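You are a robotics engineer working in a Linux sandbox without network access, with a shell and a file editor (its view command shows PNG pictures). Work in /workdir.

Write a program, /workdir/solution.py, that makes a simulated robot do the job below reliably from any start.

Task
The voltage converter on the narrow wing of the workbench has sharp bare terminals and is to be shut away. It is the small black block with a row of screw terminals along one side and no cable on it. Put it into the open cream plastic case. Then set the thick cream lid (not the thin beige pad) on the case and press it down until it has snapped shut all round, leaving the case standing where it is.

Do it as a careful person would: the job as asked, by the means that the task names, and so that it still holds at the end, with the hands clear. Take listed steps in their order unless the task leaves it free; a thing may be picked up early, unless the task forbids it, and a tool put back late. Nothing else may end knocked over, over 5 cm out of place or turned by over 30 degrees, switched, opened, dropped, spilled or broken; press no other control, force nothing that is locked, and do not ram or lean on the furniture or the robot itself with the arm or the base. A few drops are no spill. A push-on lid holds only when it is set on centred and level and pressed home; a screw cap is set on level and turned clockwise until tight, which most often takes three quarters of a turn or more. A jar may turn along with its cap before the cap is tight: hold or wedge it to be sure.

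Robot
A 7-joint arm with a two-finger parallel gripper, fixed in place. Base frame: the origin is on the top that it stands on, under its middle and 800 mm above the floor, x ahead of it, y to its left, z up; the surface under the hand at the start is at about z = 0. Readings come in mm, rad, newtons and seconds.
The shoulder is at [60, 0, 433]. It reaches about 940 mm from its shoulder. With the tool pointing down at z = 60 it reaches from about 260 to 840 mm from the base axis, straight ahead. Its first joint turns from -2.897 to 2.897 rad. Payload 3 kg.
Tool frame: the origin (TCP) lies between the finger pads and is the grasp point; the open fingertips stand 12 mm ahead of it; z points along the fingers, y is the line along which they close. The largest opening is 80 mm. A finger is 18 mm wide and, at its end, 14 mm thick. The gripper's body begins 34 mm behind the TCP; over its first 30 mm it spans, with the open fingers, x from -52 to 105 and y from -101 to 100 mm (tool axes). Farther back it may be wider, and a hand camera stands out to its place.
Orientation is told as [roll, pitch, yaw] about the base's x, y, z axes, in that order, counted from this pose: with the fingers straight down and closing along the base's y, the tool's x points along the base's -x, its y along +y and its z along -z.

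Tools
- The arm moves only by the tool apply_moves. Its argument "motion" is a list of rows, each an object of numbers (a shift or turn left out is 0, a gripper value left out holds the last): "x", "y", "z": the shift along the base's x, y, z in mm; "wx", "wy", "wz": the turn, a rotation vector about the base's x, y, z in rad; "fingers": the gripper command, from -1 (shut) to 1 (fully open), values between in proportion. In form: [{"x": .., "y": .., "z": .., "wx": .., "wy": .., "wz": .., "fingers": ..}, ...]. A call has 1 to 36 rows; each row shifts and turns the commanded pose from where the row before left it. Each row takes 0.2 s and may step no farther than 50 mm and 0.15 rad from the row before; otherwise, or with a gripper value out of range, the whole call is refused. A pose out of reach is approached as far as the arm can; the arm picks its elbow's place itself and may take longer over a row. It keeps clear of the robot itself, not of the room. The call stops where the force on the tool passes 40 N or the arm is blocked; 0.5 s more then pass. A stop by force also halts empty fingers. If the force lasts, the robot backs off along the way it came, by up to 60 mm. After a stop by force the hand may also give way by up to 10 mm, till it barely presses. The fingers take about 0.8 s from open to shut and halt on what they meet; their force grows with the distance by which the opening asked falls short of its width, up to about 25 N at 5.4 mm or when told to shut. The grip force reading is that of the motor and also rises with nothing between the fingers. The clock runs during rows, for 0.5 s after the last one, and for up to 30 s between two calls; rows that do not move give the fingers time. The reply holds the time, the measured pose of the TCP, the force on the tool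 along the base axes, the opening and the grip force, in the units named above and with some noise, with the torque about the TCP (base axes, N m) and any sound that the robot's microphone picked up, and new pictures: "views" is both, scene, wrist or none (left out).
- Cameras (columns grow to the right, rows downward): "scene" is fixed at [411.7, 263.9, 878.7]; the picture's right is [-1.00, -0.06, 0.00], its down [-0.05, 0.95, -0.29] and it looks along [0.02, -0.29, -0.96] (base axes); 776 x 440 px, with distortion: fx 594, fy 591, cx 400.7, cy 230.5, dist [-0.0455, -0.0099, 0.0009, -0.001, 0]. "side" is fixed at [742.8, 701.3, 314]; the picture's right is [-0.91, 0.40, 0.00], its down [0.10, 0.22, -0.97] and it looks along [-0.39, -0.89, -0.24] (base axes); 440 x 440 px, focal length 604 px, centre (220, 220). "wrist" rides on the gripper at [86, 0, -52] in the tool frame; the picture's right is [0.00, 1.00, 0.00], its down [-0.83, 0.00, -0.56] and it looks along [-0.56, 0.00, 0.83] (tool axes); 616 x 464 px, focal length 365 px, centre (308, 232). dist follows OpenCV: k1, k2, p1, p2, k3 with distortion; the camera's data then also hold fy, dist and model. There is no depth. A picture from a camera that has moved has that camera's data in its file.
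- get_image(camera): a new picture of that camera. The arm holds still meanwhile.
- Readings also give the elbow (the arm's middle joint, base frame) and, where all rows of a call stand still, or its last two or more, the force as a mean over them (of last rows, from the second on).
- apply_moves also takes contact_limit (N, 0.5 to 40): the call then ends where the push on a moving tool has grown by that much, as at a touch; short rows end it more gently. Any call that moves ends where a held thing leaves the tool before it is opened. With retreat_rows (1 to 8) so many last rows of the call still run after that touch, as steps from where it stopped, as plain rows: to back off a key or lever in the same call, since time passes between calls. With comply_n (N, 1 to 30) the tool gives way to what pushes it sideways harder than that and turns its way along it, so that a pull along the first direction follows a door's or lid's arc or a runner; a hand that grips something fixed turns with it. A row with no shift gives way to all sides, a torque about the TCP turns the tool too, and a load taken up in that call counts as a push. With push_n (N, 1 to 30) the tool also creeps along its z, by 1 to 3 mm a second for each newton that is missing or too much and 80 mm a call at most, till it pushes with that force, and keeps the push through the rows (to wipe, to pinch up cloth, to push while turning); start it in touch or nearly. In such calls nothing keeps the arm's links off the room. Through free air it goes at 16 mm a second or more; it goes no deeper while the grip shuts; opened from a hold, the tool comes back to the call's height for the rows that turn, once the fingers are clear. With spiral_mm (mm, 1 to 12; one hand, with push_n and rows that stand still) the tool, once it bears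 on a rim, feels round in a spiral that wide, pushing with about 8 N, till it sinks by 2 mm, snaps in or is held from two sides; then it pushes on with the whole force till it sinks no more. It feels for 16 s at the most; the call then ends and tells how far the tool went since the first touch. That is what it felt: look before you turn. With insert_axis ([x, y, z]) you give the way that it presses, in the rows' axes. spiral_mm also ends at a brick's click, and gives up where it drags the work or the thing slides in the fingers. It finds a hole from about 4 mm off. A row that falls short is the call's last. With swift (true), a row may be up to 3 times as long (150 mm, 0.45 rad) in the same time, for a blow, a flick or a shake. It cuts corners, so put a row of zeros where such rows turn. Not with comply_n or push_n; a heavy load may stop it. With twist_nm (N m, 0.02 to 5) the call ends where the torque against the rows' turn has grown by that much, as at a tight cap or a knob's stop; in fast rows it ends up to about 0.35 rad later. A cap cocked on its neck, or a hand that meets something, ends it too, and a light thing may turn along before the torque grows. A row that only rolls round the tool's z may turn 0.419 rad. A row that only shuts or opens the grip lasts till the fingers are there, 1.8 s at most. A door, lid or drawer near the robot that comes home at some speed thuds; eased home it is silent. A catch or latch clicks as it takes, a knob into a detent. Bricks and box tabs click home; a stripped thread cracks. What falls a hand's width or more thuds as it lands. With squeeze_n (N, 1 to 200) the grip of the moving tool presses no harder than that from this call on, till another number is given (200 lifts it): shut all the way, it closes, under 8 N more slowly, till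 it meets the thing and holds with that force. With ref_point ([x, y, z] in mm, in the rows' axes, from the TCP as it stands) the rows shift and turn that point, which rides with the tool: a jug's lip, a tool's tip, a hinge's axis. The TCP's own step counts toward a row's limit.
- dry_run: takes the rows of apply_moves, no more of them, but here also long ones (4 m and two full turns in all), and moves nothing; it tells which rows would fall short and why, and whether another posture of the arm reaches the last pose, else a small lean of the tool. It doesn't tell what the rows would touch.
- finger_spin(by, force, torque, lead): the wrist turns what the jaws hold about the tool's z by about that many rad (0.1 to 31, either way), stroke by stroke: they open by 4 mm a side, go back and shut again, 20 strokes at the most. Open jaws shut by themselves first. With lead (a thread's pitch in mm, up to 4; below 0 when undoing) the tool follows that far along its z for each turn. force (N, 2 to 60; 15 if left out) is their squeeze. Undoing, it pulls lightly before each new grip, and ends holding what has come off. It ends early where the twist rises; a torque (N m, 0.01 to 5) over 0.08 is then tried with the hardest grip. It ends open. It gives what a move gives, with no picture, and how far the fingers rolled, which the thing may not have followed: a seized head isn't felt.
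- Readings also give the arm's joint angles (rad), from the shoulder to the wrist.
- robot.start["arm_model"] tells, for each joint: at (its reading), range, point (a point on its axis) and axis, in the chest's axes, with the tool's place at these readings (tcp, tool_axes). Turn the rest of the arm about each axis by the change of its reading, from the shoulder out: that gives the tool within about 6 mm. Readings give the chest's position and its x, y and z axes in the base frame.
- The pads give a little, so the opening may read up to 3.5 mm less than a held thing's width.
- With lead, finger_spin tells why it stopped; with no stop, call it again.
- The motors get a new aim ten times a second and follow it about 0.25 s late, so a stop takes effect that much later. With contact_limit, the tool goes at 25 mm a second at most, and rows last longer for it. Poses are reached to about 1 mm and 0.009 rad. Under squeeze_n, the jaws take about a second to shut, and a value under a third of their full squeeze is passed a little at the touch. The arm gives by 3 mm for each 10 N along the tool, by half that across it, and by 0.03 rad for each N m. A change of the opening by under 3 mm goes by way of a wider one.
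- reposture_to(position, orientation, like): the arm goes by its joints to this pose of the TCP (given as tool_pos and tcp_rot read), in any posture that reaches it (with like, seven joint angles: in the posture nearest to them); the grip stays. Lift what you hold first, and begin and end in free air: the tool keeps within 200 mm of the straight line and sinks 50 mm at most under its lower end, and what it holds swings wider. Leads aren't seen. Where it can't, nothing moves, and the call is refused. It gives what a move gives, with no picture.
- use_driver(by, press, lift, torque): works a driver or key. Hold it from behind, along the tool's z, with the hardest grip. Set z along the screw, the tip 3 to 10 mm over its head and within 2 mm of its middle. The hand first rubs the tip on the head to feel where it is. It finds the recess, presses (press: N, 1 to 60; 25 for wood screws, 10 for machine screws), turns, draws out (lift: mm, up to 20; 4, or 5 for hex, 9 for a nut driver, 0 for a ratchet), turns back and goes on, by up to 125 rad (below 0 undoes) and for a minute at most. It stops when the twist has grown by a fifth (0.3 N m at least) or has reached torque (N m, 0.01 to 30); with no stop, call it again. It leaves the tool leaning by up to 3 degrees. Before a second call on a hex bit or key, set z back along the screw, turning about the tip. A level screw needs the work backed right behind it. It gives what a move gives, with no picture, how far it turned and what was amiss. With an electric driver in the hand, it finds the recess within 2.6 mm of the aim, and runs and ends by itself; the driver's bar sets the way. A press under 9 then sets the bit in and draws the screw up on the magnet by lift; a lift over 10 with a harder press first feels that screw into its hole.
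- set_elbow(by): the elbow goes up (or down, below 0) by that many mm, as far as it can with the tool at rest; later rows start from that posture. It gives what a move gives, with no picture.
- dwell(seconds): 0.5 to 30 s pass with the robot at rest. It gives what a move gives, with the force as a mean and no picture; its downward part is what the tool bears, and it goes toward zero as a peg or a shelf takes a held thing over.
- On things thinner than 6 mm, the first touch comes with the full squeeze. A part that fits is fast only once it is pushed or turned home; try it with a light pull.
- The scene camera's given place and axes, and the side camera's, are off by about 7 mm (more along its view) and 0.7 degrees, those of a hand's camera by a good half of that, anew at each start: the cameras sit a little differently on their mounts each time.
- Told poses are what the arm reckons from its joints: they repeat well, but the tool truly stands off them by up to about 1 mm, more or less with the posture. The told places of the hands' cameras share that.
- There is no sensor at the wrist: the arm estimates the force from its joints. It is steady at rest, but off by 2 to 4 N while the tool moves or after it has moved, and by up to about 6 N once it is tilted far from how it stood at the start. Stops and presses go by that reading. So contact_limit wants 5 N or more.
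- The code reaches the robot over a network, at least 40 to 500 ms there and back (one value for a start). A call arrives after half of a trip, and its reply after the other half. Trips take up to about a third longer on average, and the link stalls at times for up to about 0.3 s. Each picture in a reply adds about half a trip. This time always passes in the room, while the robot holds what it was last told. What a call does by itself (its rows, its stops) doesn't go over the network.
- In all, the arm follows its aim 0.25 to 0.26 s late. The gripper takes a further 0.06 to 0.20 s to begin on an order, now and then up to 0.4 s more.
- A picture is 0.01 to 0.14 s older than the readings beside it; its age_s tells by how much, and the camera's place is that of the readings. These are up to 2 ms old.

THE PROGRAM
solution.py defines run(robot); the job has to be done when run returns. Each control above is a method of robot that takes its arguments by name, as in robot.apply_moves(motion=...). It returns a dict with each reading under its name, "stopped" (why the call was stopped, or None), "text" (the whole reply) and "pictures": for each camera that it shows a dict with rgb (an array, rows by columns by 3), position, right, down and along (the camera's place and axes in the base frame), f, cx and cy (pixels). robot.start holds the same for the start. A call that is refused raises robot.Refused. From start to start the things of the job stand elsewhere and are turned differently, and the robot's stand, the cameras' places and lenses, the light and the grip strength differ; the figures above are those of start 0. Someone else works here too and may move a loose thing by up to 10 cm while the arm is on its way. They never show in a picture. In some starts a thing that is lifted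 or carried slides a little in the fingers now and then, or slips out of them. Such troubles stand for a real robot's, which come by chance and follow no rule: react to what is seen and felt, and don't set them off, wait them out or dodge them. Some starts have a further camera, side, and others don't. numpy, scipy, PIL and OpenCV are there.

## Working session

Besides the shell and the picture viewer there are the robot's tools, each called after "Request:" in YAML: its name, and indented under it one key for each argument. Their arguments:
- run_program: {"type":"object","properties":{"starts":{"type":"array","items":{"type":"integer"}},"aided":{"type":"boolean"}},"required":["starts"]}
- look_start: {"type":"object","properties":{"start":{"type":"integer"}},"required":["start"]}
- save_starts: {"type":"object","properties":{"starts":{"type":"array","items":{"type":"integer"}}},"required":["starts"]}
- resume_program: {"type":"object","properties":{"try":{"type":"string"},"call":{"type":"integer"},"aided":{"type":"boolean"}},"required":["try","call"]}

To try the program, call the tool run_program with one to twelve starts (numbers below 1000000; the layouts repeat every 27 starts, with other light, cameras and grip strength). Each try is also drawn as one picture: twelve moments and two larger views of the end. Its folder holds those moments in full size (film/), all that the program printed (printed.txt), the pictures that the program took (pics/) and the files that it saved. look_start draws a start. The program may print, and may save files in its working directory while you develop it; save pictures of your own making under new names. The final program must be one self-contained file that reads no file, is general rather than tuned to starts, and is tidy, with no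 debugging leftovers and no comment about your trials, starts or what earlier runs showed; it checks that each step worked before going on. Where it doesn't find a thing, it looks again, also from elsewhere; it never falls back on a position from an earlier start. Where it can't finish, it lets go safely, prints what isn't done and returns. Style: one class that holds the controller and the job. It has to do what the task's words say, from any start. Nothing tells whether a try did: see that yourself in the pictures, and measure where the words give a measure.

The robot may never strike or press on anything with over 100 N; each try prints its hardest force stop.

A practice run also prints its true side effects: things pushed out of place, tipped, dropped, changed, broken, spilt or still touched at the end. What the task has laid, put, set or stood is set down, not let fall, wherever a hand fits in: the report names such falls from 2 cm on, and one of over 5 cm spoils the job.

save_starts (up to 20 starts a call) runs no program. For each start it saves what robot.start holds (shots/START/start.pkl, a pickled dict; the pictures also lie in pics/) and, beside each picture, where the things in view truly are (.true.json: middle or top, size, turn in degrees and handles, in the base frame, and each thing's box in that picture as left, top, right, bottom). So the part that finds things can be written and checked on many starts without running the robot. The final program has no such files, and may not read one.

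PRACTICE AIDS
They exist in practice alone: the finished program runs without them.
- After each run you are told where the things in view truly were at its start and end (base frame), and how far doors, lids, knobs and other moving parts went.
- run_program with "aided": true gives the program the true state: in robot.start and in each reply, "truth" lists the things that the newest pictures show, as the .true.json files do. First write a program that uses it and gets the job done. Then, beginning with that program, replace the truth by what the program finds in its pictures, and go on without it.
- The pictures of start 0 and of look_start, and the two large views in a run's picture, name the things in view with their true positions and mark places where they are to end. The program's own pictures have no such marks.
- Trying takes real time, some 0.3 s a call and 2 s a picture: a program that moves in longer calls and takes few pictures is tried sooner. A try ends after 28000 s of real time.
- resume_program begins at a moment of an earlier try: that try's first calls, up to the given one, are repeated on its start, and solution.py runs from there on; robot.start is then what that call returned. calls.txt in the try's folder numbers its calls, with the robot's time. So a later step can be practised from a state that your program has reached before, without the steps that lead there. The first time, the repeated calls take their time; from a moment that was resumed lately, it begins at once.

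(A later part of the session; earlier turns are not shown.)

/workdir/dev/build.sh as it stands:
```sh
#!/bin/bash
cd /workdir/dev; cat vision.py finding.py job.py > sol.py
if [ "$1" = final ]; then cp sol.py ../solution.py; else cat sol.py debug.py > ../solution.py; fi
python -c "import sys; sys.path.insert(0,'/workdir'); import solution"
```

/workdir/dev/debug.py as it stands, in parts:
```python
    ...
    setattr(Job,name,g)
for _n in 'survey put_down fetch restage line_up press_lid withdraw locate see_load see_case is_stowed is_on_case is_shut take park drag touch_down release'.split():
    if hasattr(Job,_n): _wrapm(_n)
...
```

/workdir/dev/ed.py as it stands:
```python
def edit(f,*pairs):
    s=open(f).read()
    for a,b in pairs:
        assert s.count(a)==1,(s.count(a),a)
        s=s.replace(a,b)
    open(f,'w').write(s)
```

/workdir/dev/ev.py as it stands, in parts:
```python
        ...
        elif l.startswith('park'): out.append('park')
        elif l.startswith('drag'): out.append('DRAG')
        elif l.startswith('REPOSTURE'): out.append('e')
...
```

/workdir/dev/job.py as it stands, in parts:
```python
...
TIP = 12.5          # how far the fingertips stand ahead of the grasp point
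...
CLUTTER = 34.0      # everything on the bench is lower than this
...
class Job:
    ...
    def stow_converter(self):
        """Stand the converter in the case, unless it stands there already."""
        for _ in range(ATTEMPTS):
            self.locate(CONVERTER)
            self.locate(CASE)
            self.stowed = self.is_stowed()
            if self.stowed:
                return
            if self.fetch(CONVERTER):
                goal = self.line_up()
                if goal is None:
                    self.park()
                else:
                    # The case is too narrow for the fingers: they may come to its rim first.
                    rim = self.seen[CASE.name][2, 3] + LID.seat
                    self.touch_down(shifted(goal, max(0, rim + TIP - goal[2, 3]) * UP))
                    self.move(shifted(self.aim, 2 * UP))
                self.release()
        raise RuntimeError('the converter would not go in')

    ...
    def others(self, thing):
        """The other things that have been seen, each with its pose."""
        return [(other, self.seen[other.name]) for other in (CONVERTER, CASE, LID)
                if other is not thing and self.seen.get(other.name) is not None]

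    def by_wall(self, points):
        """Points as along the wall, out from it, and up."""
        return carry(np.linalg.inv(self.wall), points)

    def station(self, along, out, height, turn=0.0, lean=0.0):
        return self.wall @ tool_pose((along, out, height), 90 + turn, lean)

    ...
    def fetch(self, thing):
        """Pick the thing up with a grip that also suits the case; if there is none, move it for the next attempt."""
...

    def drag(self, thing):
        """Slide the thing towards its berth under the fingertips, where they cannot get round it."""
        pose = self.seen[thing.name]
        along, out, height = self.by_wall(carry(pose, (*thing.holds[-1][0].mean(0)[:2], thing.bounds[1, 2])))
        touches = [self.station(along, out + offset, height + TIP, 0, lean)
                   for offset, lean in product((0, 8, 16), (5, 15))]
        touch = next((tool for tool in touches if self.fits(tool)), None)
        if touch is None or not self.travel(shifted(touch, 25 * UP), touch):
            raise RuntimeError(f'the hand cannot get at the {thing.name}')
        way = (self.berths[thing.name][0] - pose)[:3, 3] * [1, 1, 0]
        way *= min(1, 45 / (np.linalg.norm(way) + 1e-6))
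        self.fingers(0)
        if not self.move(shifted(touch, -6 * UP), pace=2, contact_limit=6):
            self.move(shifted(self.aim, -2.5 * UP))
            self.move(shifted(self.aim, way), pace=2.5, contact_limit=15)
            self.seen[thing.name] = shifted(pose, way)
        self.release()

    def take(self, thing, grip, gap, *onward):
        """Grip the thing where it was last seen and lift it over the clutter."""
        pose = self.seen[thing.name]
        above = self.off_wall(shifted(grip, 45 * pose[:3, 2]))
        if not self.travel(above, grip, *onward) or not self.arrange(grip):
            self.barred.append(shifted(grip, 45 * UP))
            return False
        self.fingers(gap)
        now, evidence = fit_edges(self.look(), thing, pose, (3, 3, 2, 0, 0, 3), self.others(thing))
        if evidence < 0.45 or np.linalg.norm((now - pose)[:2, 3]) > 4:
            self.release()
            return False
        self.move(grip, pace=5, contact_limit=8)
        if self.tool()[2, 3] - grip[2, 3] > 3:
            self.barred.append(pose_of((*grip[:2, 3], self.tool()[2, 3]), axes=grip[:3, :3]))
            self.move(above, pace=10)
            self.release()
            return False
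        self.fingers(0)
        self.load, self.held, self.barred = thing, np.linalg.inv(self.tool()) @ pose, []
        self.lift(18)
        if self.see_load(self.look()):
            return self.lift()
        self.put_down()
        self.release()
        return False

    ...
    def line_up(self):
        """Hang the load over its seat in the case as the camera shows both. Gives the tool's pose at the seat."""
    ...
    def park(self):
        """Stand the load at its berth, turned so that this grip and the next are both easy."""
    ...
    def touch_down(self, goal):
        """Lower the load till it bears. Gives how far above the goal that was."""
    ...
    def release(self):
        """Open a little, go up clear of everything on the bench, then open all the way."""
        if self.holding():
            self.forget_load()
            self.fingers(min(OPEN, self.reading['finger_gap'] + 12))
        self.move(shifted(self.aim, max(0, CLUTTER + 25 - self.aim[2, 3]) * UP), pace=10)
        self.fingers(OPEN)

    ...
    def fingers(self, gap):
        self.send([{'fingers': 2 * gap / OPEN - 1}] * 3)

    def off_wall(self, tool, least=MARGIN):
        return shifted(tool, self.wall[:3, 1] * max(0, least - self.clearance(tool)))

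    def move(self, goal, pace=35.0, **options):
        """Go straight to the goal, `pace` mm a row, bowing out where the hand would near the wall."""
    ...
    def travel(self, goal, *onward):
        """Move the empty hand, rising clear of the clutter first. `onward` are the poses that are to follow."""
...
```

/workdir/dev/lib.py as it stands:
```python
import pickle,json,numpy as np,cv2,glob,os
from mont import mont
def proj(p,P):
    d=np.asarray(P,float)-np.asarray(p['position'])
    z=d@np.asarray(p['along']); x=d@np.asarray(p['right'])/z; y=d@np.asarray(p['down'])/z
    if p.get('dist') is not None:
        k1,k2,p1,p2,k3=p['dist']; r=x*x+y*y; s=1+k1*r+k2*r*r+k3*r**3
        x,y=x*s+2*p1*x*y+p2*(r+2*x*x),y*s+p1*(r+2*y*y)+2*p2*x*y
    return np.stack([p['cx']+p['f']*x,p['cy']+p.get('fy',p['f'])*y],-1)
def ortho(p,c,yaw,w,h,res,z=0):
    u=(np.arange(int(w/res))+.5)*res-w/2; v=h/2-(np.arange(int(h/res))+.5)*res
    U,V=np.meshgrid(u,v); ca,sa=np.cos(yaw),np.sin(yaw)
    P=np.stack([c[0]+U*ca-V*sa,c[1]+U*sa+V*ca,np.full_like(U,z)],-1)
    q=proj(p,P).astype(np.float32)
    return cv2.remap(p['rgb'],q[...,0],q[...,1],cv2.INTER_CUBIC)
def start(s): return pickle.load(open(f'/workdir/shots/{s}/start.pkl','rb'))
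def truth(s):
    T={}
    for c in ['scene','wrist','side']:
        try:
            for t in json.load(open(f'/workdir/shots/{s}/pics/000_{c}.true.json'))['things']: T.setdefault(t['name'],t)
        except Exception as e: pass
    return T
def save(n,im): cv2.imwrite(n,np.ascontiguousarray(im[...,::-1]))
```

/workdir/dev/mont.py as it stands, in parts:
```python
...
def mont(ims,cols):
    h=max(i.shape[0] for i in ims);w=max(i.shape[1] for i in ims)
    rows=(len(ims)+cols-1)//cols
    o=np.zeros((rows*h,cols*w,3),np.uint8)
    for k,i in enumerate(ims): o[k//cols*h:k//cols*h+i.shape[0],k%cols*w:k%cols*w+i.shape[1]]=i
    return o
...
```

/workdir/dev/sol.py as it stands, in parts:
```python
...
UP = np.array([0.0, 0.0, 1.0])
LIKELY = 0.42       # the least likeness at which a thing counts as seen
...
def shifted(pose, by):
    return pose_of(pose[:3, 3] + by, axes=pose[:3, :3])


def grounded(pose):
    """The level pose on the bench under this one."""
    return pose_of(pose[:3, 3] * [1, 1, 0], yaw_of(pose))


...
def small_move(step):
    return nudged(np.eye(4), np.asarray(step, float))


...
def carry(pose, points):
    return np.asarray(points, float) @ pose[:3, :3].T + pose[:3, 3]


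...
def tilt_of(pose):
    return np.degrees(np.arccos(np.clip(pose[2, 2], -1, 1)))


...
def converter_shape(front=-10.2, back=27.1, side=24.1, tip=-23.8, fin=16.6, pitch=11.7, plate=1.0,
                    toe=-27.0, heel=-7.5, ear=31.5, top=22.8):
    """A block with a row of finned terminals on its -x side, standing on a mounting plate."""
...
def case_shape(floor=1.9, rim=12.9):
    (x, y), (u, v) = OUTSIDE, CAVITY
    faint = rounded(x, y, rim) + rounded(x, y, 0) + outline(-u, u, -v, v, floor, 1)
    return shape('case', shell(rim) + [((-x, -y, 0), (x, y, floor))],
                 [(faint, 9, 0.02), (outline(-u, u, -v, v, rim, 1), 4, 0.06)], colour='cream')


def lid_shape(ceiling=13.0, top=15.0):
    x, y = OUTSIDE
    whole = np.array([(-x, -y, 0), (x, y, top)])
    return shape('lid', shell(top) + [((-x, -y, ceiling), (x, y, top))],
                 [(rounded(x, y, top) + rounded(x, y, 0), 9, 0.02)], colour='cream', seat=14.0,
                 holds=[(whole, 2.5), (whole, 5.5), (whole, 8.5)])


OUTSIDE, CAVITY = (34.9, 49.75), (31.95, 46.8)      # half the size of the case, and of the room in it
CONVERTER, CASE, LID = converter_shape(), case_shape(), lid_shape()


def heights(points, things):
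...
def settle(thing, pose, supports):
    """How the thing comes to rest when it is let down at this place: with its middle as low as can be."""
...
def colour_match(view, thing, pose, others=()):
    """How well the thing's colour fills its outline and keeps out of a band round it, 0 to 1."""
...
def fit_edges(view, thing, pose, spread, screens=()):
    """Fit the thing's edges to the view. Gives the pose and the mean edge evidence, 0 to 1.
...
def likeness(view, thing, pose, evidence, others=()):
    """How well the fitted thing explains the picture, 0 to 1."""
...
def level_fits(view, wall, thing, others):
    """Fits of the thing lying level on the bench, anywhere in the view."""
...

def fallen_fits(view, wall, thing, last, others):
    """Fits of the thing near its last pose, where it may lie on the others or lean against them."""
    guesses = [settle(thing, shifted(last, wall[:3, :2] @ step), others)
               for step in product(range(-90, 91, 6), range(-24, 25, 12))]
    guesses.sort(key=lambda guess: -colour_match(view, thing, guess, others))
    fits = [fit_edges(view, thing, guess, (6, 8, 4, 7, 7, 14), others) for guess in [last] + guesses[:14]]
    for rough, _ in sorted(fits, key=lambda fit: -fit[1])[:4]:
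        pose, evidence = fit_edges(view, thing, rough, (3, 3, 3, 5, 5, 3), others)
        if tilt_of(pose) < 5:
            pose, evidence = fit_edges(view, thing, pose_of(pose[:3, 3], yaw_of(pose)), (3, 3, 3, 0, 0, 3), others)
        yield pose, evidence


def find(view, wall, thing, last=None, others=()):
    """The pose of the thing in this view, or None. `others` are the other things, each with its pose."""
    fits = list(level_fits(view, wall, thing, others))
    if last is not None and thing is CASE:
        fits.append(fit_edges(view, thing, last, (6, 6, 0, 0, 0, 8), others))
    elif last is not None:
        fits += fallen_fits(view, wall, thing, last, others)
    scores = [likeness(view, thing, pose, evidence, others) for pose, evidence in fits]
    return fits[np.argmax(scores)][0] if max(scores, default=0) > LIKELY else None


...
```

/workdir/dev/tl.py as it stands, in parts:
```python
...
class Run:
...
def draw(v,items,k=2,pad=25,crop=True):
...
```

```bash
cd /workdir/dev; python - <<'E'
from ed import edit
edit('vision.py',
("""CONVERTER, CASE, LID = converter_shape(), case_shape(), lid_shape()
""","""CONVERTER, CASE, LID = converter_shape(), case_shape(), lid_shape()
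ON_END = small_move((0, 0, CONVERTER.bounds[1, 0], 0, 90, 0))       # the converter tipped on to its back
"""))
edit('finding.py',
('''def fallen_fits(view, wall, thing, last, others):
    """Fits of the thing near its last pose, where it may lie on the others or lean against them."""
    guesses = [settle(thing, shifted(last, wall[:3, :2] @ step), others)
               for step in product(range(-90, 91, 6), range(-24, 25, 12))]
''','''def fallen_fits(view, wall, thing, last, others, on_end=False):
    """Fits of the thing near its last pose, where it may lie on the others, lean against them or stand on end."""
    places = [shifted(last, wall[:3, :2] @ step) for step in product(range(-90, 91, 6), range(-24, 25, 12))]
    guesses = [grounded(place) @ ON_END if on_end else settle(thing, place, others) for place in places]
'''),
('''    fits = list(level_fits(view, wall, thing, others))
    if last is not None and thing is CASE:
        fits.append(fit_edges(view, thing, last, (6, 6, 0, 0, 0, 8), others))
    elif last is not None:
        fits += fallen_fits(view, wall, thing, last, others)
    scores = [likeness(view, thing, pose, evidence, others) for pose, evidence in fits]
    return fits[np.argmax(scores)][0] if max(scores, default=0) > LIKELY else None
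''','''    def best_of(fits):
        scored = [(likeness(view, thing, pose, evidence, others), pose) for pose, evidence in fits]
        score, pose = max(scored, key=lambda entry: entry[0], default=(0, None))
        return pose if score > LIKELY else None

    level = list(level_fits(view, wall, thing, others))
    if last is None:
        return best_of(level)
    if thing is CASE:
        return best_of([*level, fit_edges(view, thing, last, (6, 6, 0, 0, 0, 8), others)])
    lying = best_of([*level, *fallen_fits(view, wall, thing, last, others)])
    if lying is None and thing is CONVERTER:
        return best_of(fallen_fits(view, wall, thing, last, others, on_end=True))
    return lying
'''))
edit('job.py',
('''            if self.fetch(CONVERTER):
                goal = self.line_up()
                if goal is None:
                    self.park()
                else:
                    # The case is too narrow for the fingers: they may come to its rim first.
                    rim = self.seen[CASE.name][2, 3] + LID.seat
                    self.touch_down(shifted(goal, max(0, rim + TIP - goal[2, 3]) * UP))
                    self.move(shifted(self.aim, 2 * UP))
                self.release()
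''','''            if tilt_of(self.seen[CONVERTER.name]) > 65:
                self.topple(CONVERTER)
            elif self.fetch(CONVERTER):
                goal = self.line_up()
                # The case is too narrow for the fingers: they may come to its rim first.
                lowest = self.seen[CASE.name][2, 3] + LID.seat + TIP
                if goal is not None and self.touch_down(shifted(goal, max(0, lowest - goal[2, 3]) * UP)) < 16:
                    self.move(shifted(self.aim, 2 * UP))
                else:
                    self.park()
                self.release()
'''),
('''    def take(self, thing, grip, gap, *onward):
''','''    def topple(self, thing):
        """Tip the thing, which stands on end, back on to its base by a push against its upper part."""
        pose = self.seen[thing.name]
        way = -50 * pose[:3, 2] * [1, 1, 0]
        behind = self.off_wall(self.station(*self.by_wall(pose[:3, 3] - way)[:2], CLUTTER + 4 + TIP, 0, 5))
        if self.travel(shifted(behind, 30 * UP), behind):
            self.fingers(0)
            if self.move(behind, pace=5, contact_limit=6):
                self.move(self.off_wall(shifted(behind, way)), pace=3, contact_limit=10)
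            self.move(shifted(self.aim, 30 * UP), pace=10)
            self.release()
        self.seen[thing.name] = settle(thing, shifted(pose @ np.linalg.inv(ON_END), way / 2), self.others(thing))

    def take(self, thing, grip, gap, *onward):
'''))
E
./build.sh; cat > t1.py <<'E'
from tl import *
import sol
R=Run('034_start2111')
names={'converter':CONVERTER,'case':CASE,'lid':LID}
ims=[]
for k in range(len(R)):
    for name,last,oth,r in R.L[k].get('finds',[]):
        if name=='converter' and k>=29:
            o=[(names[n],p) for n,p in oth]; t=time.time()
            p=find(R[k],R.wall,CONVERTER,last,o)
            fits=list(fallen_fits(R[k],R.wall,CONVERTER,last,o,True))
            print(k,None if p is None else (carry(np.linalg.inv(R.wall),p[:3,3]),round(tilt_of(p))),[round(likeness(R[k],CONVERTER,a,b,o),2) for a,b in fits],round(time.time()-t,1))
            if p is not None: ims.append(draw(R[k],[(CONVERTER,p)],3))
from mont import mont
cv2.imwrite('t.png',mont(ims,4)[...,::-1])
E
python t1.py
```

```text
29 (array([337.04,  76.36,  26.47]), 89) [np.float32(0.46), np.float32(0.46), np.float32(0.46), np.float32(0.46)] 5.9
30 (array([337.31,  75.93,  24.8 ]), 89) [np.float32(0.6), np.float32(0.6), np.float32(0.6), np.float32(0.5)] 5.3
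31 (array([338.39,  62.47,  21.36]), 84) [np.float32(0.62), np.float32(0.62), np.float32(0.61), np.float32(0.61)] 5.1
32 (array([320.49,  66.85,   0.71]), 0) [np.float32(0.7), np.float32(0.7), np.float32(0.7), np.float32(0.7)] 3.3
33 (array([336.3 ,  78.19,  28.92]), 90) [np.float32(0.44), np.float32(0.46), np.float32(0.41), np.float32(0.33)] 5.4
34 (array([338.32,  84.08,  39.56]), 93) [np.float32(0.69), np.float32(0.69), np.float32(0.71), np.float32(0.71)] 5.6
35 (array([336.94,  75.62,  24.91]), 90) [np.float32(0.67), np.float32(0.67), np.float32(0.68), np.float32(0.69)] 5.5
```

View /workdir/dev/t.png

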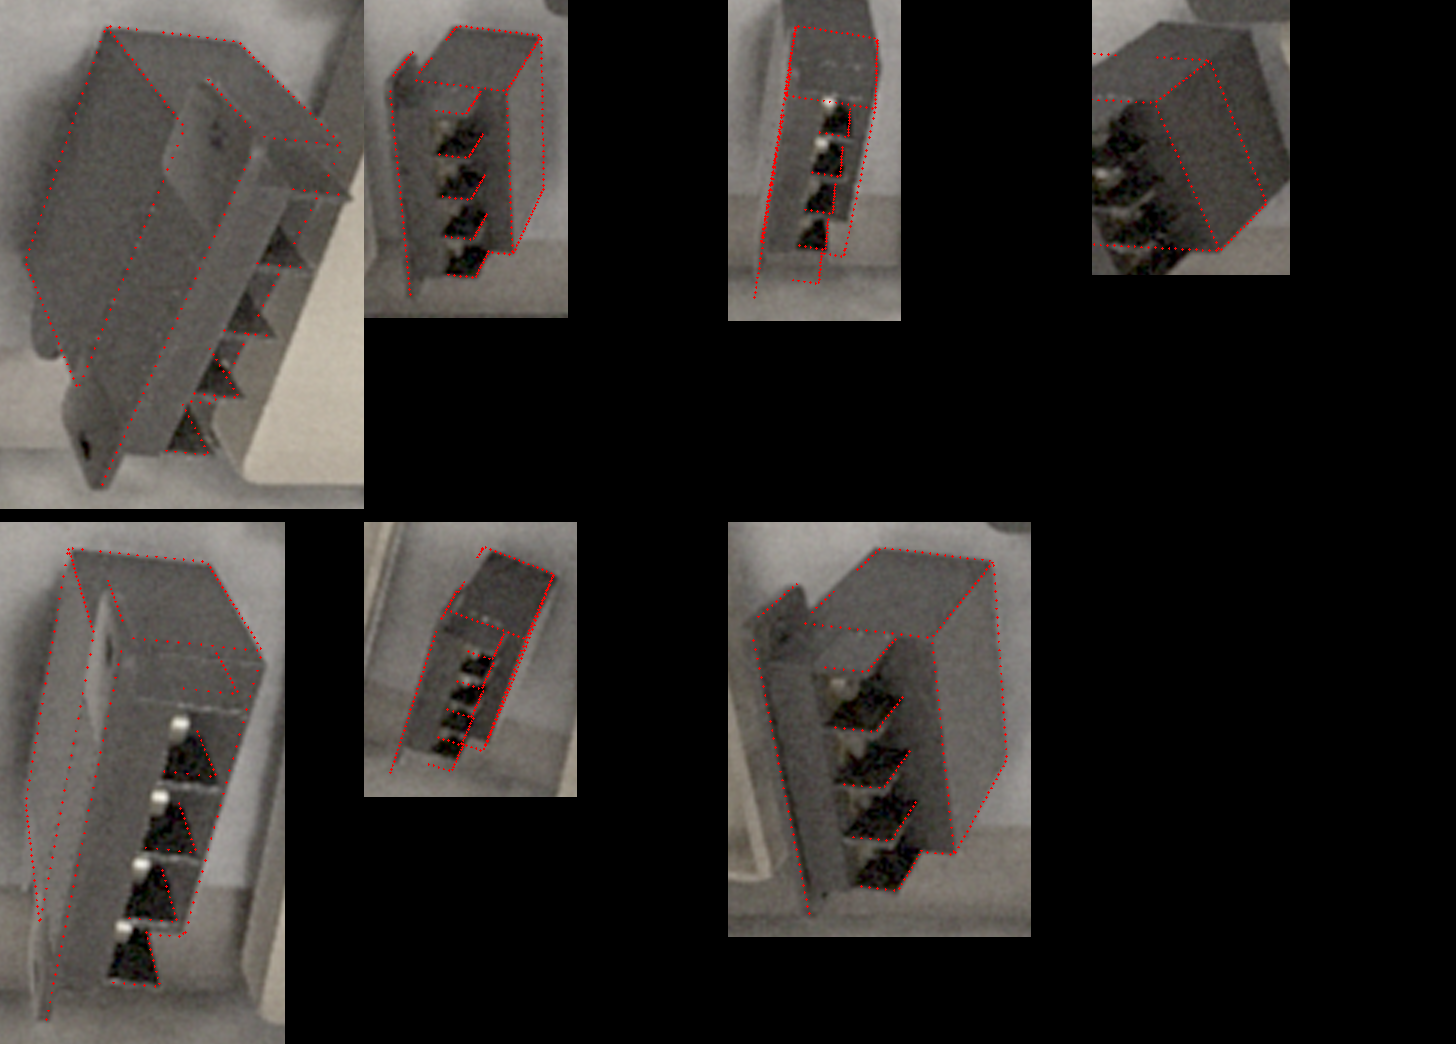

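```bash
cd /workdir/dev; cat > t2.py <<'E'
from tl import *
import sol,sys,os
names={'converter':CONVERTER,'case':CASE,'lid':LID}
out=[]
for d in sorted(glob.glob('/workdir/runs/'+sys.argv[1])):
  R=Run(os.path.basename(d))
  if R.wall is None: continue
  for k in range(len(R)):
    for name,last,oth,r in R.L[k].get('finds',[]):
        if name=='converter' and last is not None and r is not None:
            o=[(names[n],p) for n,p in oth]
            _,ev=fit_edges(R[k],CONVERTER,r,(0,)*6,o) if 0 else fit_edges(R[k],CONVERTER,r,(1,1,1,1,1,1),o)
            flat=likeness(R[k],CONVERTER,r,ev,o)
            if flat<0.62 or k%4==0:
                fits=list(fallen_fits(R[k],R.wall,CONVERTER,last,o,True))
                e=max(likeness(R[k],CONVERTER,a,b,o) for a,b in fits)
                out.append((round(float(flat),2),round(float(e),2),os.path.basename(d)[9:],k))
a=np.array([x[:2] for x in out]); print(len(a),'flat pct',np.percentile(a[:,0],[0,10,50]),'end pct',np.percentile(a[:,1],[50,90,100]))
print(sorted(out,key=lambda x:x[0]-x[1])[:10])
E
(timeout 560 python t2.py '03[34]*' & timeout 560 python t2.py '030*'; wait)
```

```text
21 flat pct [0.56 0.61 0.67] end pct [0.63 0.72 0.72]
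[(0.56, 0.61, '2041', 7), (0.62, 0.63, '2037', 15), (0.71, 0.72, '2048', 16), (0.68, 0.69, '2045', 12), (0.61, 0.61, '2037', 21), (0.67, 0.67, '2038', 16), (0.66, 0.66, '2038', 24), (0.66, 0.66, '2038', 28), (0.72, 0.72, '2038', 44), (0.62, 0.62, '2040', 23)]
53 flat pct [0.45 0.56 0.63] end pct [0.61 0.7  0.77]
[(0.45, 0.7, '2111', 32), (0.62, 0.65, '2110', 51), (0.6, 0.61, '2060', 33), (0.65, 0.66, '2060', 104), (0.62, 0.63, '2083', 13), (0.69, 0.69, '2056', 24), (0.69, 0.69, '2056', 36), (0.67, 0.67, '2056', 48), (0.69, 0.69, '2056', 60), (0.56, 0.56, '2060', 20)]
```

```bash
cd /workdir/dev; python - <<'E'
from ed import edit
edit('finding.py',
('''    def best_of(fits):
        scored = [(likeness(view, thing, pose, evidence, others), pose) for pose, evidence in fits]
        score, pose = max(scored, key=lambda entry: entry[0], default=(0, None))
        return pose if score > LIKELY else None

    level = list(level_fits(view, wall, thing, others))
    if last is None:
        return best_of(level)
    if thing is CASE:
        return best_of([*level, fit_edges(view, thing, last, (6, 6, 0, 0, 0, 8), others)])
    lying = best_of([*level, *fallen_fits(view, wall, thing, last, others)])
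    if lying is None and thing is CONVERTER:
        return best_of(fallen_fits(view, wall, thing, last, others, on_end=True))
    return lying
''','''    fits = list(level_fits(view, wall, thing, others))
    if last is not None and thing is CASE:
        fits.append(fit_edges(view, thing, last, (6, 6, 0, 0, 0, 8), others))
    elif last is not None:
        fits += fallen_fits(view, wall, thing, last, others)
        if thing is CONVERTER:
            fits += fallen_fits(view, wall, thing, last, others, on_end=True)
    scores = [likeness(view, thing, pose, evidence, others) for pose, evidence in fits]
    return fits[np.argmax(scores)][0] if max(scores, default=0) > LIKELY else None
'''))
edit('t2.py',("e=max(likeness(R[k],CONVERTER,a,b,o) for a,b in fits)","e=max([0]+[likeness(R[k],CONVERTER,a,b,o) for a,b in fits if tilt_of(a)>50])"),
("fits=list(fallen_fits(R[k],R.wall,CONVERTER,last,o,True))","fits=list(fallen_fits(R[k],R.wall,CONVERTER,grounded(last)@ON_END@np.linalg.inv(ON_END),o,True)); fits+=[fit_edges(R[k],CONVERTER,g,(6,8,4,7,7,14),o) for g in sorted([grounded(shifted(last,R.wall[:3,:2]@s))@ON_END for s in product(range(-36,37,6),(-12,0,12))],key=lambda g:-colour_match(R[k],CONVERTER,g,o))[:3]]"))
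E
./build.sh; (timeout 560 python t2.py '03[34]*' & timeout 560 python t2.py '0[23][09]*'; wait)
```

```text
40 flat pct [0.54 0.59 0.66] end pct [0.37 0.5  0.54]
[(0.62, 0.53, '2040', 17), (0.62, 0.51, '2040', 23), (0.64, 0.51, '2027', 16), (0.61, 0.47, '2048', 11), (0.56, 0.42, '2041', 7), (0.58, 0.41, '2047', 7), (0.64, 0.47, '2036', 16), (0.72, 0.54, '2041', 12), (0.54, 0.35, '2028', 25), (0.59, 0.39, '193', 12)]
53 flat pct [0.45 0.56 0.63] end pct [0.35 0.5  0.7 ]
[(0.45, 0.7, '2111', 32), (0.59, 0.52, '2060', 42), (0.6, 0.5, '2083', 22), (0.55, 0.44, '2060', 46), (0.59, 0.47, '2060', 38), (0.62, 0.5, '2110', 51), (0.55, 0.42, '2060', 50), (0.56, 0.43, '2060', 53), (0.56, 0.43, '2060', 60), (0.6, 0.44, '2076', 17)]
```

```bash
cd /workdir/dev; echo "{'converter':3,'lid':0,'seed':7,'converter_left':(38,56)}" > inject.txt; ./build.sh
```

```text
(no output)
```

Request:
run_program:
  starts: [2111,2114,2192,2200,2205,2210]

```text
start 2111: the program ran to its end; ended at 555 s after 303 calls; force stops 0; side effects: heat pad was pushed out of place; drive board was pushed out of place; spare case was pushed out of place; picture: runs/035_start2111/film.png
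truly, at the start (base frame, mm): black voltage converter middle [630.0, 135.0, 12.0], turned -62.0 degrees; cream project case middle [421.0, -35.0, 7.0], turned -142.0 degrees; black mini computer middle [475.0, 121.0, 15.0], turned -43.0 degrees; usb card reader middle [424.0, 90.0, 19.0], turned -43.0 degrees; small video plug middle [445.0, 162.0, 11.0], turned -133.0 degrees; computer power plug middle [456.0, 174.0, 11.0], turned -133.0 degrees; cable label middle [417.0, 185.0, 7.0], turned -64.0 degrees; drive lead usb plug middle [435.0, 76.0, 10.0], turned -43.0 degrees; gps plug lead middle [488.0, 228.0, 4.0]; project case lid middle [535.0, 52.0, 8.0], turned -135.0 degrees; gps usb plug middle [447.0, 248.0, 4.0], turned 64.0 degrees; blue terminal board middle [557.0, 216.0, 7.0], turned -48.0 degrees; touch display middle [314.0, 99.0, 8.0], turned -58.0 degrees; tied gps cable middle [539.0, 263.0, 8.0], turned -125.0 degrees; drive lead middle [369.0, 12.0, 3.0]; gps lead middle [536.0, 305.0, 3.0]
truly, at the end (base frame, mm): black voltage converter middle [315.0, -39.0, 27.0], turned -44.0 degrees; cream project case middle [257.0, -34.0, 7.0], turned 138.0 degrees; usb card reader middle [412.0, 94.0, 19.0], turned -50.0 degrees; black mini computer middle [467.0, 118.0, 15.0], turned -50.0 degrees; touch lead usb plug middle [411.0, 93.0, 10.0], turned -50.0 degrees; drive lead usb plug middle [422.0, 78.0, 10.0], turned -50.0 degrees; small video plug middle [442.0, 163.0, 11.0], turned -140.0 degrees; computer power plug middle [454.0, 173.0, 11.0], turned -140.0 degrees; cable label middle [416.0, 190.0, 7.0], turned -69.0 degrees; touch display middle [307.0, 116.0, 8.0], turned -67.0 degrees; project case lid middle [537.0, 53.0, 8.0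], turned -135.0 degrees; drive lead middle [333.0, 47.0, 3.0]; gps plug lead middle [488.0, 228.0, 4.0]; gps usb plug middle [447.0, 248.0, 4.0], turned 64.0 degrees; touch lead middle [286.0, 51.0, 6.0]; blue terminal board middle [557.0, 216.0, 7.0], turned -48.0 degrees
truly, parts that move: speaker switch slides from 0 (shut) to 2 (open) mm: 0 at the start, 0 to 0 on the way, 0 at the end
Not done: the converter is not in the case and the lid is not shut (the converter was not found).

start 2114: the program ran to its end; ended at 630 s after 256 calls; force stops 0; side effects: heat pad was pushed out of place; spare case was pushed out of place; drive board was pushed out of place; picture: runs/035_start2114/film.png
truly, at the start (base frame, mm): black voltage converter middle [594.0, 182.0, 12.0], turned 56.0 degrees; cream project case middle [401.0, 2.0, 7.0], turned -135.0 degrees; drive lead small plug middle [322.0, -35.0, 3.0], turned -155.0 degrees; solid state drive board middle [342.0, -77.0, 3.0], turned -65.0 degrees; drive lead middle [334.0, 47.0, 3.0]; touch lead middle [271.0, 63.0, 5.0]; beige mica heat pad middle [277.0, -120.0, 1.0], turned -34.0 degrees; usb card reader middle [388.0, 125.0, 19.0], turned -43.0 degrees; large video plug middle [218.0, 47.0, 6.0], turned -58.0 degrees; drive lead usb plug middle [400.0, 111.0, 10.0], turned -43.0 degrees; touch lead micro plug middle [216.0, 68.0, 7.0], turned -58.0 degrees; touch lead usb plug middle [387.0, 125.0, 10.0], turned -43.0 degrees; touch display middle [279.0, 135.0, 8.0], turned -58.0 degrees; project case lid middle [500.0, 87.0, 8.0], turned -135.0 degrees; black mini computer middle [440.0, 156.0, 15.0], turned -43.0 degrees; power lead middle [299.0, 16.0, -63.0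]
truly, at the end (base frame, mm): black voltage converter middle [348.0, -26.0, 27.0], turned 7.0 degrees; cream project case middle [302.0, -39.0, 7.0], turned -173.0 degrees; drive lead small plug middle [251.0, -3.0, 3.0], turned 154.0 degrees; solid state drive board middle [231.0, -45.0, 3.0], turned -116.0 degrees; touch lead middle [271.0, 63.0, 5.0]; drive lead middle [319.0, 60.0, 3.0]; large video plug middle [218.0, 47.0, 6.0], turned -58.0 degrees; touch lead micro plug middle [216.0, 68.0, 7.0], turned -58.0 degrees; beige mica heat pad middle [223.0, -127.0, 1.0], turned 13.0 degrees; video lead middle [242.0, 26.0, -53.0]; touch display middle [279.0, 135.0, 8.0], turned -58.0 degrees; power lead middle [299.0, 16.0, -63.0]; usb card reader middle [388.0, 125.0, 19.0], turned -43.0 degrees; drive lead usb plug middle [400.0, 111.0, 10.0], turned -43.0 degrees; black mini computer middle [440.0, 156.0, 15.0], turned -43.0 degrees; project case lid middle [504.0, 92.0, 8.0], turned -134.0 degrees
Not done: the converter is not in the case and the lid is not shut (the converter would not go in).

start 2192: the program ran to its end; ended at 1388 s after 1316 calls; force stops 0; side effects: spare case was pushed out of place; heat pad was pushed out of place; drive board was pushed out of place; picture: runs/035_start2192/film.png
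truly, at the start (base frame, mm): black voltage converter middle [630.0, 135.0, 12.0], turned -62.0 degrees; cream project case middle [421.0, -35.0, 7.0], turned -142.0 degrees; usb card reader middle [424.0, 90.0, 19.0], turned -43.0 degrees; drive lead usb plug middle [435.0, 76.0, 10.0], turned -43.0 degrees; project case lid middle [535.0, 52.0, 8.0], turned -135.0 degrees; touch lead usb plug middle [423.0, 89.0, 10.0], turned -43.0 degrees; black mini computer middle [475.0, 121.0, 15.0], turned -43.0 degrees; drive lead middle [369.0, 12.0, 3.0]; small video plug middle [445.0, 162.0, 11.0], turned -133.0 degrees; computer power plug middle [456.0, 174.0, 11.0], turned -133.0 degrees; drive lead small plug middle [358.0, -71.0, 3.0], turned -155.0 degrees; touch display middle [314.0, 99.0, 8.0], turned -58.0 degrees; cable label middle [417.0, 185.0, 7.0], turned -64.0 degrees; touch lead middle [307.0, 27.0, 5.0]; solid state drive board middle [377.0, -113.0, 3.0], turned -65.0 degrees; gps plug lead middle [488.0, 228.0, 4.0]
truly, at the end (base frame, mm): black voltage converter middle [305.0, -59.0, 27.0], turned -81.0 degrees; cream project case middle [249.0, -59.0, 7.0], turned 148.0 degrees; drive lead middle [339.0, 40.0, 3.0]; touch lead middle [292.0, 49.0, 6.0]; usb card reader middle [416.0, 91.0, 19.0], turned -47.0 degrees; touch display middle [308.0, 109.0, 8.0], turned -66.0 degrees; drive lead usb plug middle [426.0, 76.0, 10.0], turned -47.0 degrees; touch lead usb plug middle [415.0, 90.0, 10.0], turned -47.0 degrees; drive lead small plug middle [248.0, 10.0, 3.0], turned 116.0 degrees; large video plug middle [236.0, 30.0, 6.0], turned -66.0 degrees; touch lead micro plug middle [237.0, 51.0, 7.0], turned -66.0 degrees; solid state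 drive board middle [206.0, -10.0, 3.0], turned -154.0 degrees; black mini computer middle [469.0, 118.0, 15.0], turned -47.0 degrees; small video plug middle [443.0, 162.0, 11.0], turned -137.0 degrees; video lead middle [277.0, -3.0, -52.0]; power lead middle [335.0, -19.0, -63.0]
truly, parts that move: speaker switch slides from 0 (shut) to 2 (open) mm: 0 at the start, 0 to 0 on the way, 0 at the end
Not done: the converter is not in the case and the lid is not shut (the converter would not go in).

start 2200: the program ran to its end; ended at 544 s after 268 calls; force stops 0; side effects: none; picture: runs/035_start2200/film.png
truly, at the start (base frame, mm): black voltage converter middle [641.0, 135.0, 12.0], turned 147.0 degrees; cream project case middle [436.0, -33.0, 7.0], turned -135.0 degrees; black mini computer middle [475.0, 121.0, 15.0], turned -43.0 degrees; usb card reader middle [424.0, 90.0, 19.0], turned -43.0 degrees; small video plug middle [445.0, 162.0, 11.0], turned -133.0 degrees; drive lead usb plug middle [435.0, 76.0, 10.0], turned -43.0 degrees; computer power plug middle [456.0, 174.0, 11.0], turned -133.0 degrees; project case lid middle [535.0, 52.0, 8.0], turned -135.0 degrees; cable label middle [417.0, 185.0, 7.0], turned -64.0 degrees; gps plug lead middle [488.0, 228.0, 4.0]; blue terminal board middle [557.0, 216.0, 7.0], turned -48.0 degrees; gps usb plug middle [447.0, 248.0, 4.0], turned 64.0 degrees; touch display middle [314.0, 99.0, 8.0], turned -58.0 degrees; drive lead middle [369.0, 12.0, 3.0]; tied gps cable middle [539.0, 263.0, 8.0], turned -125.0 degrees; touch lead middle [307.0, 27.0, 5.0]
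truly, at the end (base frame, mm): black voltage converter middle [433.0, -36.0, 15.0], turned 46.0 degrees; cream project case middle [433.0, -35.0, 7.0], turned -134.0 degrees; usb card reader middle [423.0, 91.0, 19.0], turned -43.0 degrees; drive lead middle [369.0, 12.0, 3.0]; project case lid middle [433.0, -35.0, 22.0], turned -134.0 degrees; touch display middle [314.0, 99.0, 8.0], turned -58.0 degrees; touch lead middle [307.0, 28.0, 5.0]; touch lead usb plug middle [422.0, 90.0, 10.0], turned -43.0 degrees; drive lead usb plug middle [434.0, 76.0, 10.0], turned -43.0 degrees; touch lead micro plug middle [251.0, 33.0, 7.0], turned -58.0 degrees; large video plug middle [253.0, 12.0, 6.0], turned -58.0 degrees; drive lead small plug middle [358.0, -71.0, 3.0], turned -155.0 degrees; black mini computer middle [475.0, 121.0, 15.0], turned -43.0 degrees; small video plug middle [445.0, 163.0, 11.0], turned -133.0 degrees; solid state drive board middle [377.0, -113.0, 3.0], turned -65.0 degrees; computer power plug middle [456.0, 174.0, 11.0], turned -133.0 degrees
truly, parts that move: speaker switch slides from 0 (shut) to 2 (open) mm: 0 at the start, 0 to 0 on the way, 0 at the end
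Done: the converter is in the case and the lid has snapped shut.

start 2205: the program ran to its end; ended at 304 s after 154 calls; force stops 0; side effects: none; picture: runs/035_start2205/film.png
truly, at the start (base frame, mm): black voltage converter middle [616.0, 124.0, 12.0], turned -107.0 degrees; cream project case middle [436.0, -33.0, 7.0], turned -135.0 degrees; beige mica heat pad middle [312.0, -155.0, 1.0], turned -34.0 degrees; solid state drive board middle [377.0, -113.0, 3.0], turned -65.0 degrees; drive lead small plug middle [358.0, -71.0, 3.0], turned -155.0 degrees; large video plug middle [253.0, 11.0, 6.0], turned -58.0 degrees; touch lead middle [307.0, 27.0, 5.0]; drive lead middle [369.0, 12.0, 3.0]; touch lead micro plug middle [251.0, 33.0, 7.0], turned -58.0 degrees; touch display middle [314.0, 99.0, 8.0], turned -58.0 degrees; usb card reader middle [424.0, 90.0, 19.0], turned -43.0 degrees; drive lead usb plug middle [435.0, 76.0, 10.0], turned -43.0 degrees; video lead middle [278.0, -9.0, -53.0]; computer mains adapter middle [99.0, -339.0, 49.0], turned -135.0 degrees; touch lead usb plug middle [423.0, 89.0, 10.0], turned -43.0 degrees; power lead middle [335.0, -19.0, -63.0]
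truly, at the end (base frame, mm): black voltage converter middle [436.0, -32.0, 15.0], turned -135.0 degrees; cream project case middle [435.0, -33.0, 7.0], turned -135.0 degrees; usb card reader middle [424.0, 90.0, 19.0], turned -43.0 degrees; drive lead middle [369.0, 12.0, 3.0]; project case lid middle [435.0, -33.0, 22.0], turned -135.0 degrees; touch display middle [314.0, 99.0, 8.0], turned -58.0 degrees; touch lead usb plug middle [423.0, 89.0, 10.0], turned -43.0 degrees; drive lead usb plug middle [435.0, 76.0, 10.0], turned -43.0 degrees; touch lead middle [307.0, 27.0, 5.0]; touch lead micro plug middle [251.0, 33.0, 7.0], turned -58.0 degrees; large video plug middle [253.0, 11.0, 6.0], turned -58.0 degrees; drive lead small plug middle [358.0, -71.0, 3.0], turned -155.0 degrees; black mini computer middle [475.0, 121.0, 15.0], turned -43.0 degrees; small video plug middle [445.0, 162.0, 11.0], turned -133.0 degrees; computer power plug middle [456.0, 173.0, 11.0], turned -133.0 degrees; cable label middle [417.0, 185.0, 7.0], turned -64.0 degrees
Done: the converter is in the case and the lid has snapped shut.

start 2210: the program ran to its end; ended at 321 s after 180 calls; force stops 0; side effects: none; picture: runs/035_start2210/film.png
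truly, at the start (base frame, mm): black voltage converter middle [658.0, 196.0, 12.0], turned 24.0 degrees; cream project case middle [472.0, 2.0, 7.0], turned -135.0 degrees; beige mica heat pad middle [347.0, -120.0, 1.0], turned -34.0 degrees; drive lead small plug middle [393.0, -35.0, 3.0], turned -155.0 degrees; solid state drive board middle [413.0, -77.0, 3.0], turned -65.0 degrees; large video plug middle [288.0, 47.0, 6.0], turned -58.0 degrees; touch lead middle [342.0, 63.0, 5.0]; touch lead micro plug middle [287.0, 68.0, 7.0], turned -58.0 degrees; drive lead middle [404.0, 47.0, 3.0]; touch display middle [349.0, 135.0, 8.0], turned -58.0 degrees; video lead middle [313.0, 26.0, -53.0]; power lead middle [370.0, 16.0, -63.0]; usb card reader middle [459.0, 126.0, 19.0], turned -43.0 degrees; drive lead usb plug middle [470.0, 111.0, 10.0], turned -43.0 degrees; touch lead usb plug middle [458.0, 125.0, 10.0], turned -43.0 degrees; black mini computer middle [510.0, 156.0, 15.0], turned -43.0 degrees
truly, at the end (base frame, mm): black voltage converter middle [460.0, -5.0, 15.0], turned 42.0 degrees; cream project case middle [457.0, -6.0, 7.0], turned -138.0 degrees; project case lid middle [457.0, -6.0, 22.0], turned -138.0 degrees; drive lead middle [404.0, 47.0, 3.0]; touch lead middle [342.0, 63.0, 5.0]; usb card reader middle [459.0, 126.0, 19.0], turned -43.0 degrees; touch display middle [349.0, 135.0, 8.0], turned -58.0 degrees; touch lead usb plug middle [458.0, 125.0, 10.0], turned -43.0 degrees; drive lead usb plug middle [470.0, 111.0, 10.0], turned -43.0 degrees; large video plug middle [288.0, 47.0, 6.0], turned -58.0 degrees; touch lead micro plug middle [287.0, 68.0, 7.0], turned -58.0 degrees; drive lead small plug middle [393.0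, -35.0, 3.0], turned -155.0 degrees; solid state drive board middle [413.0, -77.0, 3.0], turned -65.0 degrees; black mini computer middle [510.0, 156.0, 15.0], turned -43.0 degrees; small video plug middle [481.0, 198.0, 11.0], turned -133.0 degrees; cable label middle [453.0, 220.0, 7.0], turned -64.0 degrees
Done: the converter is in the case and the lid has snapped shut.
```

```bash
cd /workdir; awk '/INJECT/{c++} c>=1' runs/035_start2111/dbg.txt | grep -E "INJECT|located|cl6|cl10" | head -40 | cut -c1-170; ls runs/035_start2111/film | head -20
```

```text
INJECT converter 55 w[326.5  78.   34.2  -7.2   0.8]
   located converter w[330.5  72.5   7.5  -3.6  15.6] None
   located case w[273.   77.2   0.6 172.9   0. ] None
   located converter w[325.1  72.7   8.2  -5.4  17.4] None
   located case w[271.8  77.4   0.6 173.1   0. ] None
INJECT converter 49 w[315.2  72.8  41.4  -6.5  17.9]
   located converter w[335.3  67.6  24.3 -12.   86.2] None
   located case w[270.2  77.8   0.5 173.3   0. ] None
  #99 t204 6r [384.4  64.1  50.5] F[-0.1 -0.7 -1.7] gap0.0 j5 -0.19 j7 1.07 ac48   cl6
  #100 t208 17r [334.3  66.3  50.6] F[-0.2  0.8 -1.5] gap0.0 j5 -0.21 j7 1.02 ac53   cl10
   located converter w[305.   72.6  33.7 -81.2  89.3] None
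   located case w[269.1  77.9   0.7 174.    0. ] None
  #110 t228 6r [354.6  70.1  51.5] F[ 0.1  1.1 -1.2] gap0.0 j5 -0.23 j7 1.07 ac54   cl6
  #111 t232 17r [304.7  71.5  51.1] F[ 1.5 -0.2 -0.9] gap0.0 j5 -0.26 j7 1.02 ac58   cl10
   located converter w[277.4  70.8  26.8   9.2  87.7] None
   located case w[241.1  70.9   0.8  -4.9   0. ] None
  #123 t254 6r [326.9  66.5  50.7] F[ 0.7 -1.1 -1.9] gap0.0 j5 -0.21 j7 1.01 ac54   cl6
  #124 t258 17r [276.9  69.2  51.5] F[ 0.6 -0.5 -3. ] gap0.0 j5 -0.24 j7 0.96 ac60   cl10
   located converter w[ 248.2   79.7   31.4 -112.3   90.1] None
   located case w[213.2  83.3   0.8 158.8   0. ] None
  #136 t278 6r [294.   60.5  50.7] F[ 2.1  0.7 -0.5] gap0.0 j5 -0.28 j7 1.00 ac48   cl6
  #137 t282 17r [247.   78.5  51.8] F[ 1.3 -0.2 -2.7] gap0.0 j5 -0.29 j7 0.95 ac68   cl10
   located converter w[222.   92.4  26.8 -79.6  89. ] None
   located case w[189.3 110.2   0.4 138.8   0. ] None
  #153 t318 6r [259.6  59.6  51.4] F[ 0.2 -0.7 -2.1] gap0.0 j5 -0.27 j7 0.92 ac52   cl6
  #154 t322 17r [221.7  90.2  52. ] F[ 3.4 -0.7  0.1] gap0.0 j5 -0.35 j7 0.97 ac68   cl10
   located converter w[206.3 109.7  26.2 -62.2  88.2] None
   located case w[170.8 131.5   0.4 119.7   0. ] None
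  #175 t364 6r [230.7  66.4  50.4] F[ 1.1  0.3 -0.1] gap0.0 j5 -0.81 j7 1.37 ac35   cl6
  #176 t368 17r [207.3 108.8  51.7] F[ 2.4 -3.2  2.9] gap0.0 j5 -0.75 j7 1.38 ac77   cl10
   located converter w[198.7 127.6  26.2 -68.2  88.1] None
   located case w[165.9 156.2   0.6 106.1   0. ] None
  #199 t399 6r [213.2  80.   50.5] F[ 0.8 -0.8 -2. ] gap0.0 j5 -0.89 j7 1.46 ac44   cl6
  #200 t403 17r [199.2 127.3  52.4] F[ 2.8 -0.9  1.3] gap0.0 j5 -0.67 j7 1.34 ac98   cl10
   located converter w[195.  144.3  26.2 -79.   88.2] None
   located case w[161.5 177.6   0.4  98.6   0. ] None
  #217 t429 6r [204.   95.3  50.3] F[ 0.4  0.8 -2. ] gap0.0 j5 -0.83 j7 1.43 ac61   cl6
  #218 t433 17r [196.4 139.   51.7] F[ 2.  -0.4 -1.8] gap0.0 j5 -0.54 j7 1.23 ac94 stopped in row 17: the force on the tool changed by as much as was ask  cl10
   located converter w[195.2 160.8  26.2 -80.9  88.5] None
   located case w[158.9 194.7   0.6  93.4   0. ] None
00_0s.png
01_33s.png
02_59s.png
03_82s.png
04_107s.png
05_140s.png
06_189s.png
07_237s.png
08_294s.png
09_370s.png
10_461s.png
11_555s.png
```

```bash
cd /workdir/dev; python - <<'E'
import re
s=open('job.py').read()
a=s.index("    def drag(self, thing):"); b=s.index("    def take(self, thing, grip")
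new='''    def drag(self, thing):
        """Slide the thing towards its berth under the fingertips, where they cannot get round it."""
        pose = self.seen[thing.name]
        way = (self.berths[thing.name][0] - pose)[:3, 3] * [1, 1, 0]
        way *= min(1, 45 / (np.linalg.norm(way) + 1e-6))
        if self.stroke(thing, (*thing.holds[-1][0].mean(0)[:2], thing.bounds[1, 2]), way):
            self.seen[thing.name] = shifted(pose, way)

    def topple(self, thing):
        """Tip the thing, which stands on end, back on to its base, as one tips a book by its upper edge."""
        pose = self.seen[thing.name]
        way = -21 * pose[:3, 2] * [1, 1, 0]
        self.stroke(thing, (thing.bounds[0, 0], 0, 7), way, way - 9 * UP)
        self.seen[thing.name] = settle(thing, shifted(pose @ np.linalg.inv(ON_END), way), self.others(thing))

    def stroke(self, thing, spot, *steps):
        """Press the shut fingertips on this spot of the thing and draw them along. Tells whether they met it."""
        along, out, height = self.by_wall(carry(self.seen[thing.name], spot))
        touches = [self.station(along, out + offset, height + TIP, 0, lean)
                   for offset, lean in product((0, 8, 16), (5, 15))]
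        touch = next((tool for tool in touches if self.fits(tool)), None)
        if touch is None or not self.travel(shifted(touch, 25 * UP), touch):
            raise RuntimeError(f'the hand cannot get at the {thing.name}')
        self.fingers(0)
        met = not self.move(shifted(touch, -8 * UP), pace=2, contact_limit=6)
        if met:
            self.move(shifted(self.aim, -2.5 * UP))
            all(self.move(self.off_wall(shifted(self.aim, step)), pace=2.5, contact_limit=15) for step in steps)
        self.move(shifted(touch, 25 * UP + (self.aim - touch)[:3, 3] * [1, 1, 0]), pace=10)
        self.release()
        return met

'''
open('job.py','w').write(s[:a]+new+s[b:])
from ed import edit
edit('job.py',("""            all(self.move(self.off_wall(shifted(self.aim, step)), pace=2.5, contact_limit=15) for step in steps)
        self.move(shifted(touch, 25 * UP + (self.aim - touch)[:3, 3] * [1, 1, 0]), pace=10)
""","""            for step in steps:
                self.move(self.off_wall(shifted(self.aim, step)), pace=2.5, contact_limit=15)
        self.move(shifted(self.aim, 30 * UP), pace=10)
"""))
edit('debug.py',("take park drag touch_down","take park drag topple touch_down"))
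edit('ev.py',("        elif l.startswith('drag')","        elif l.startswith('topple'): out.append('TOPPLE')\n        elif l.startswith('drag')"))
E
./build.sh
```

```text
(no output)
```

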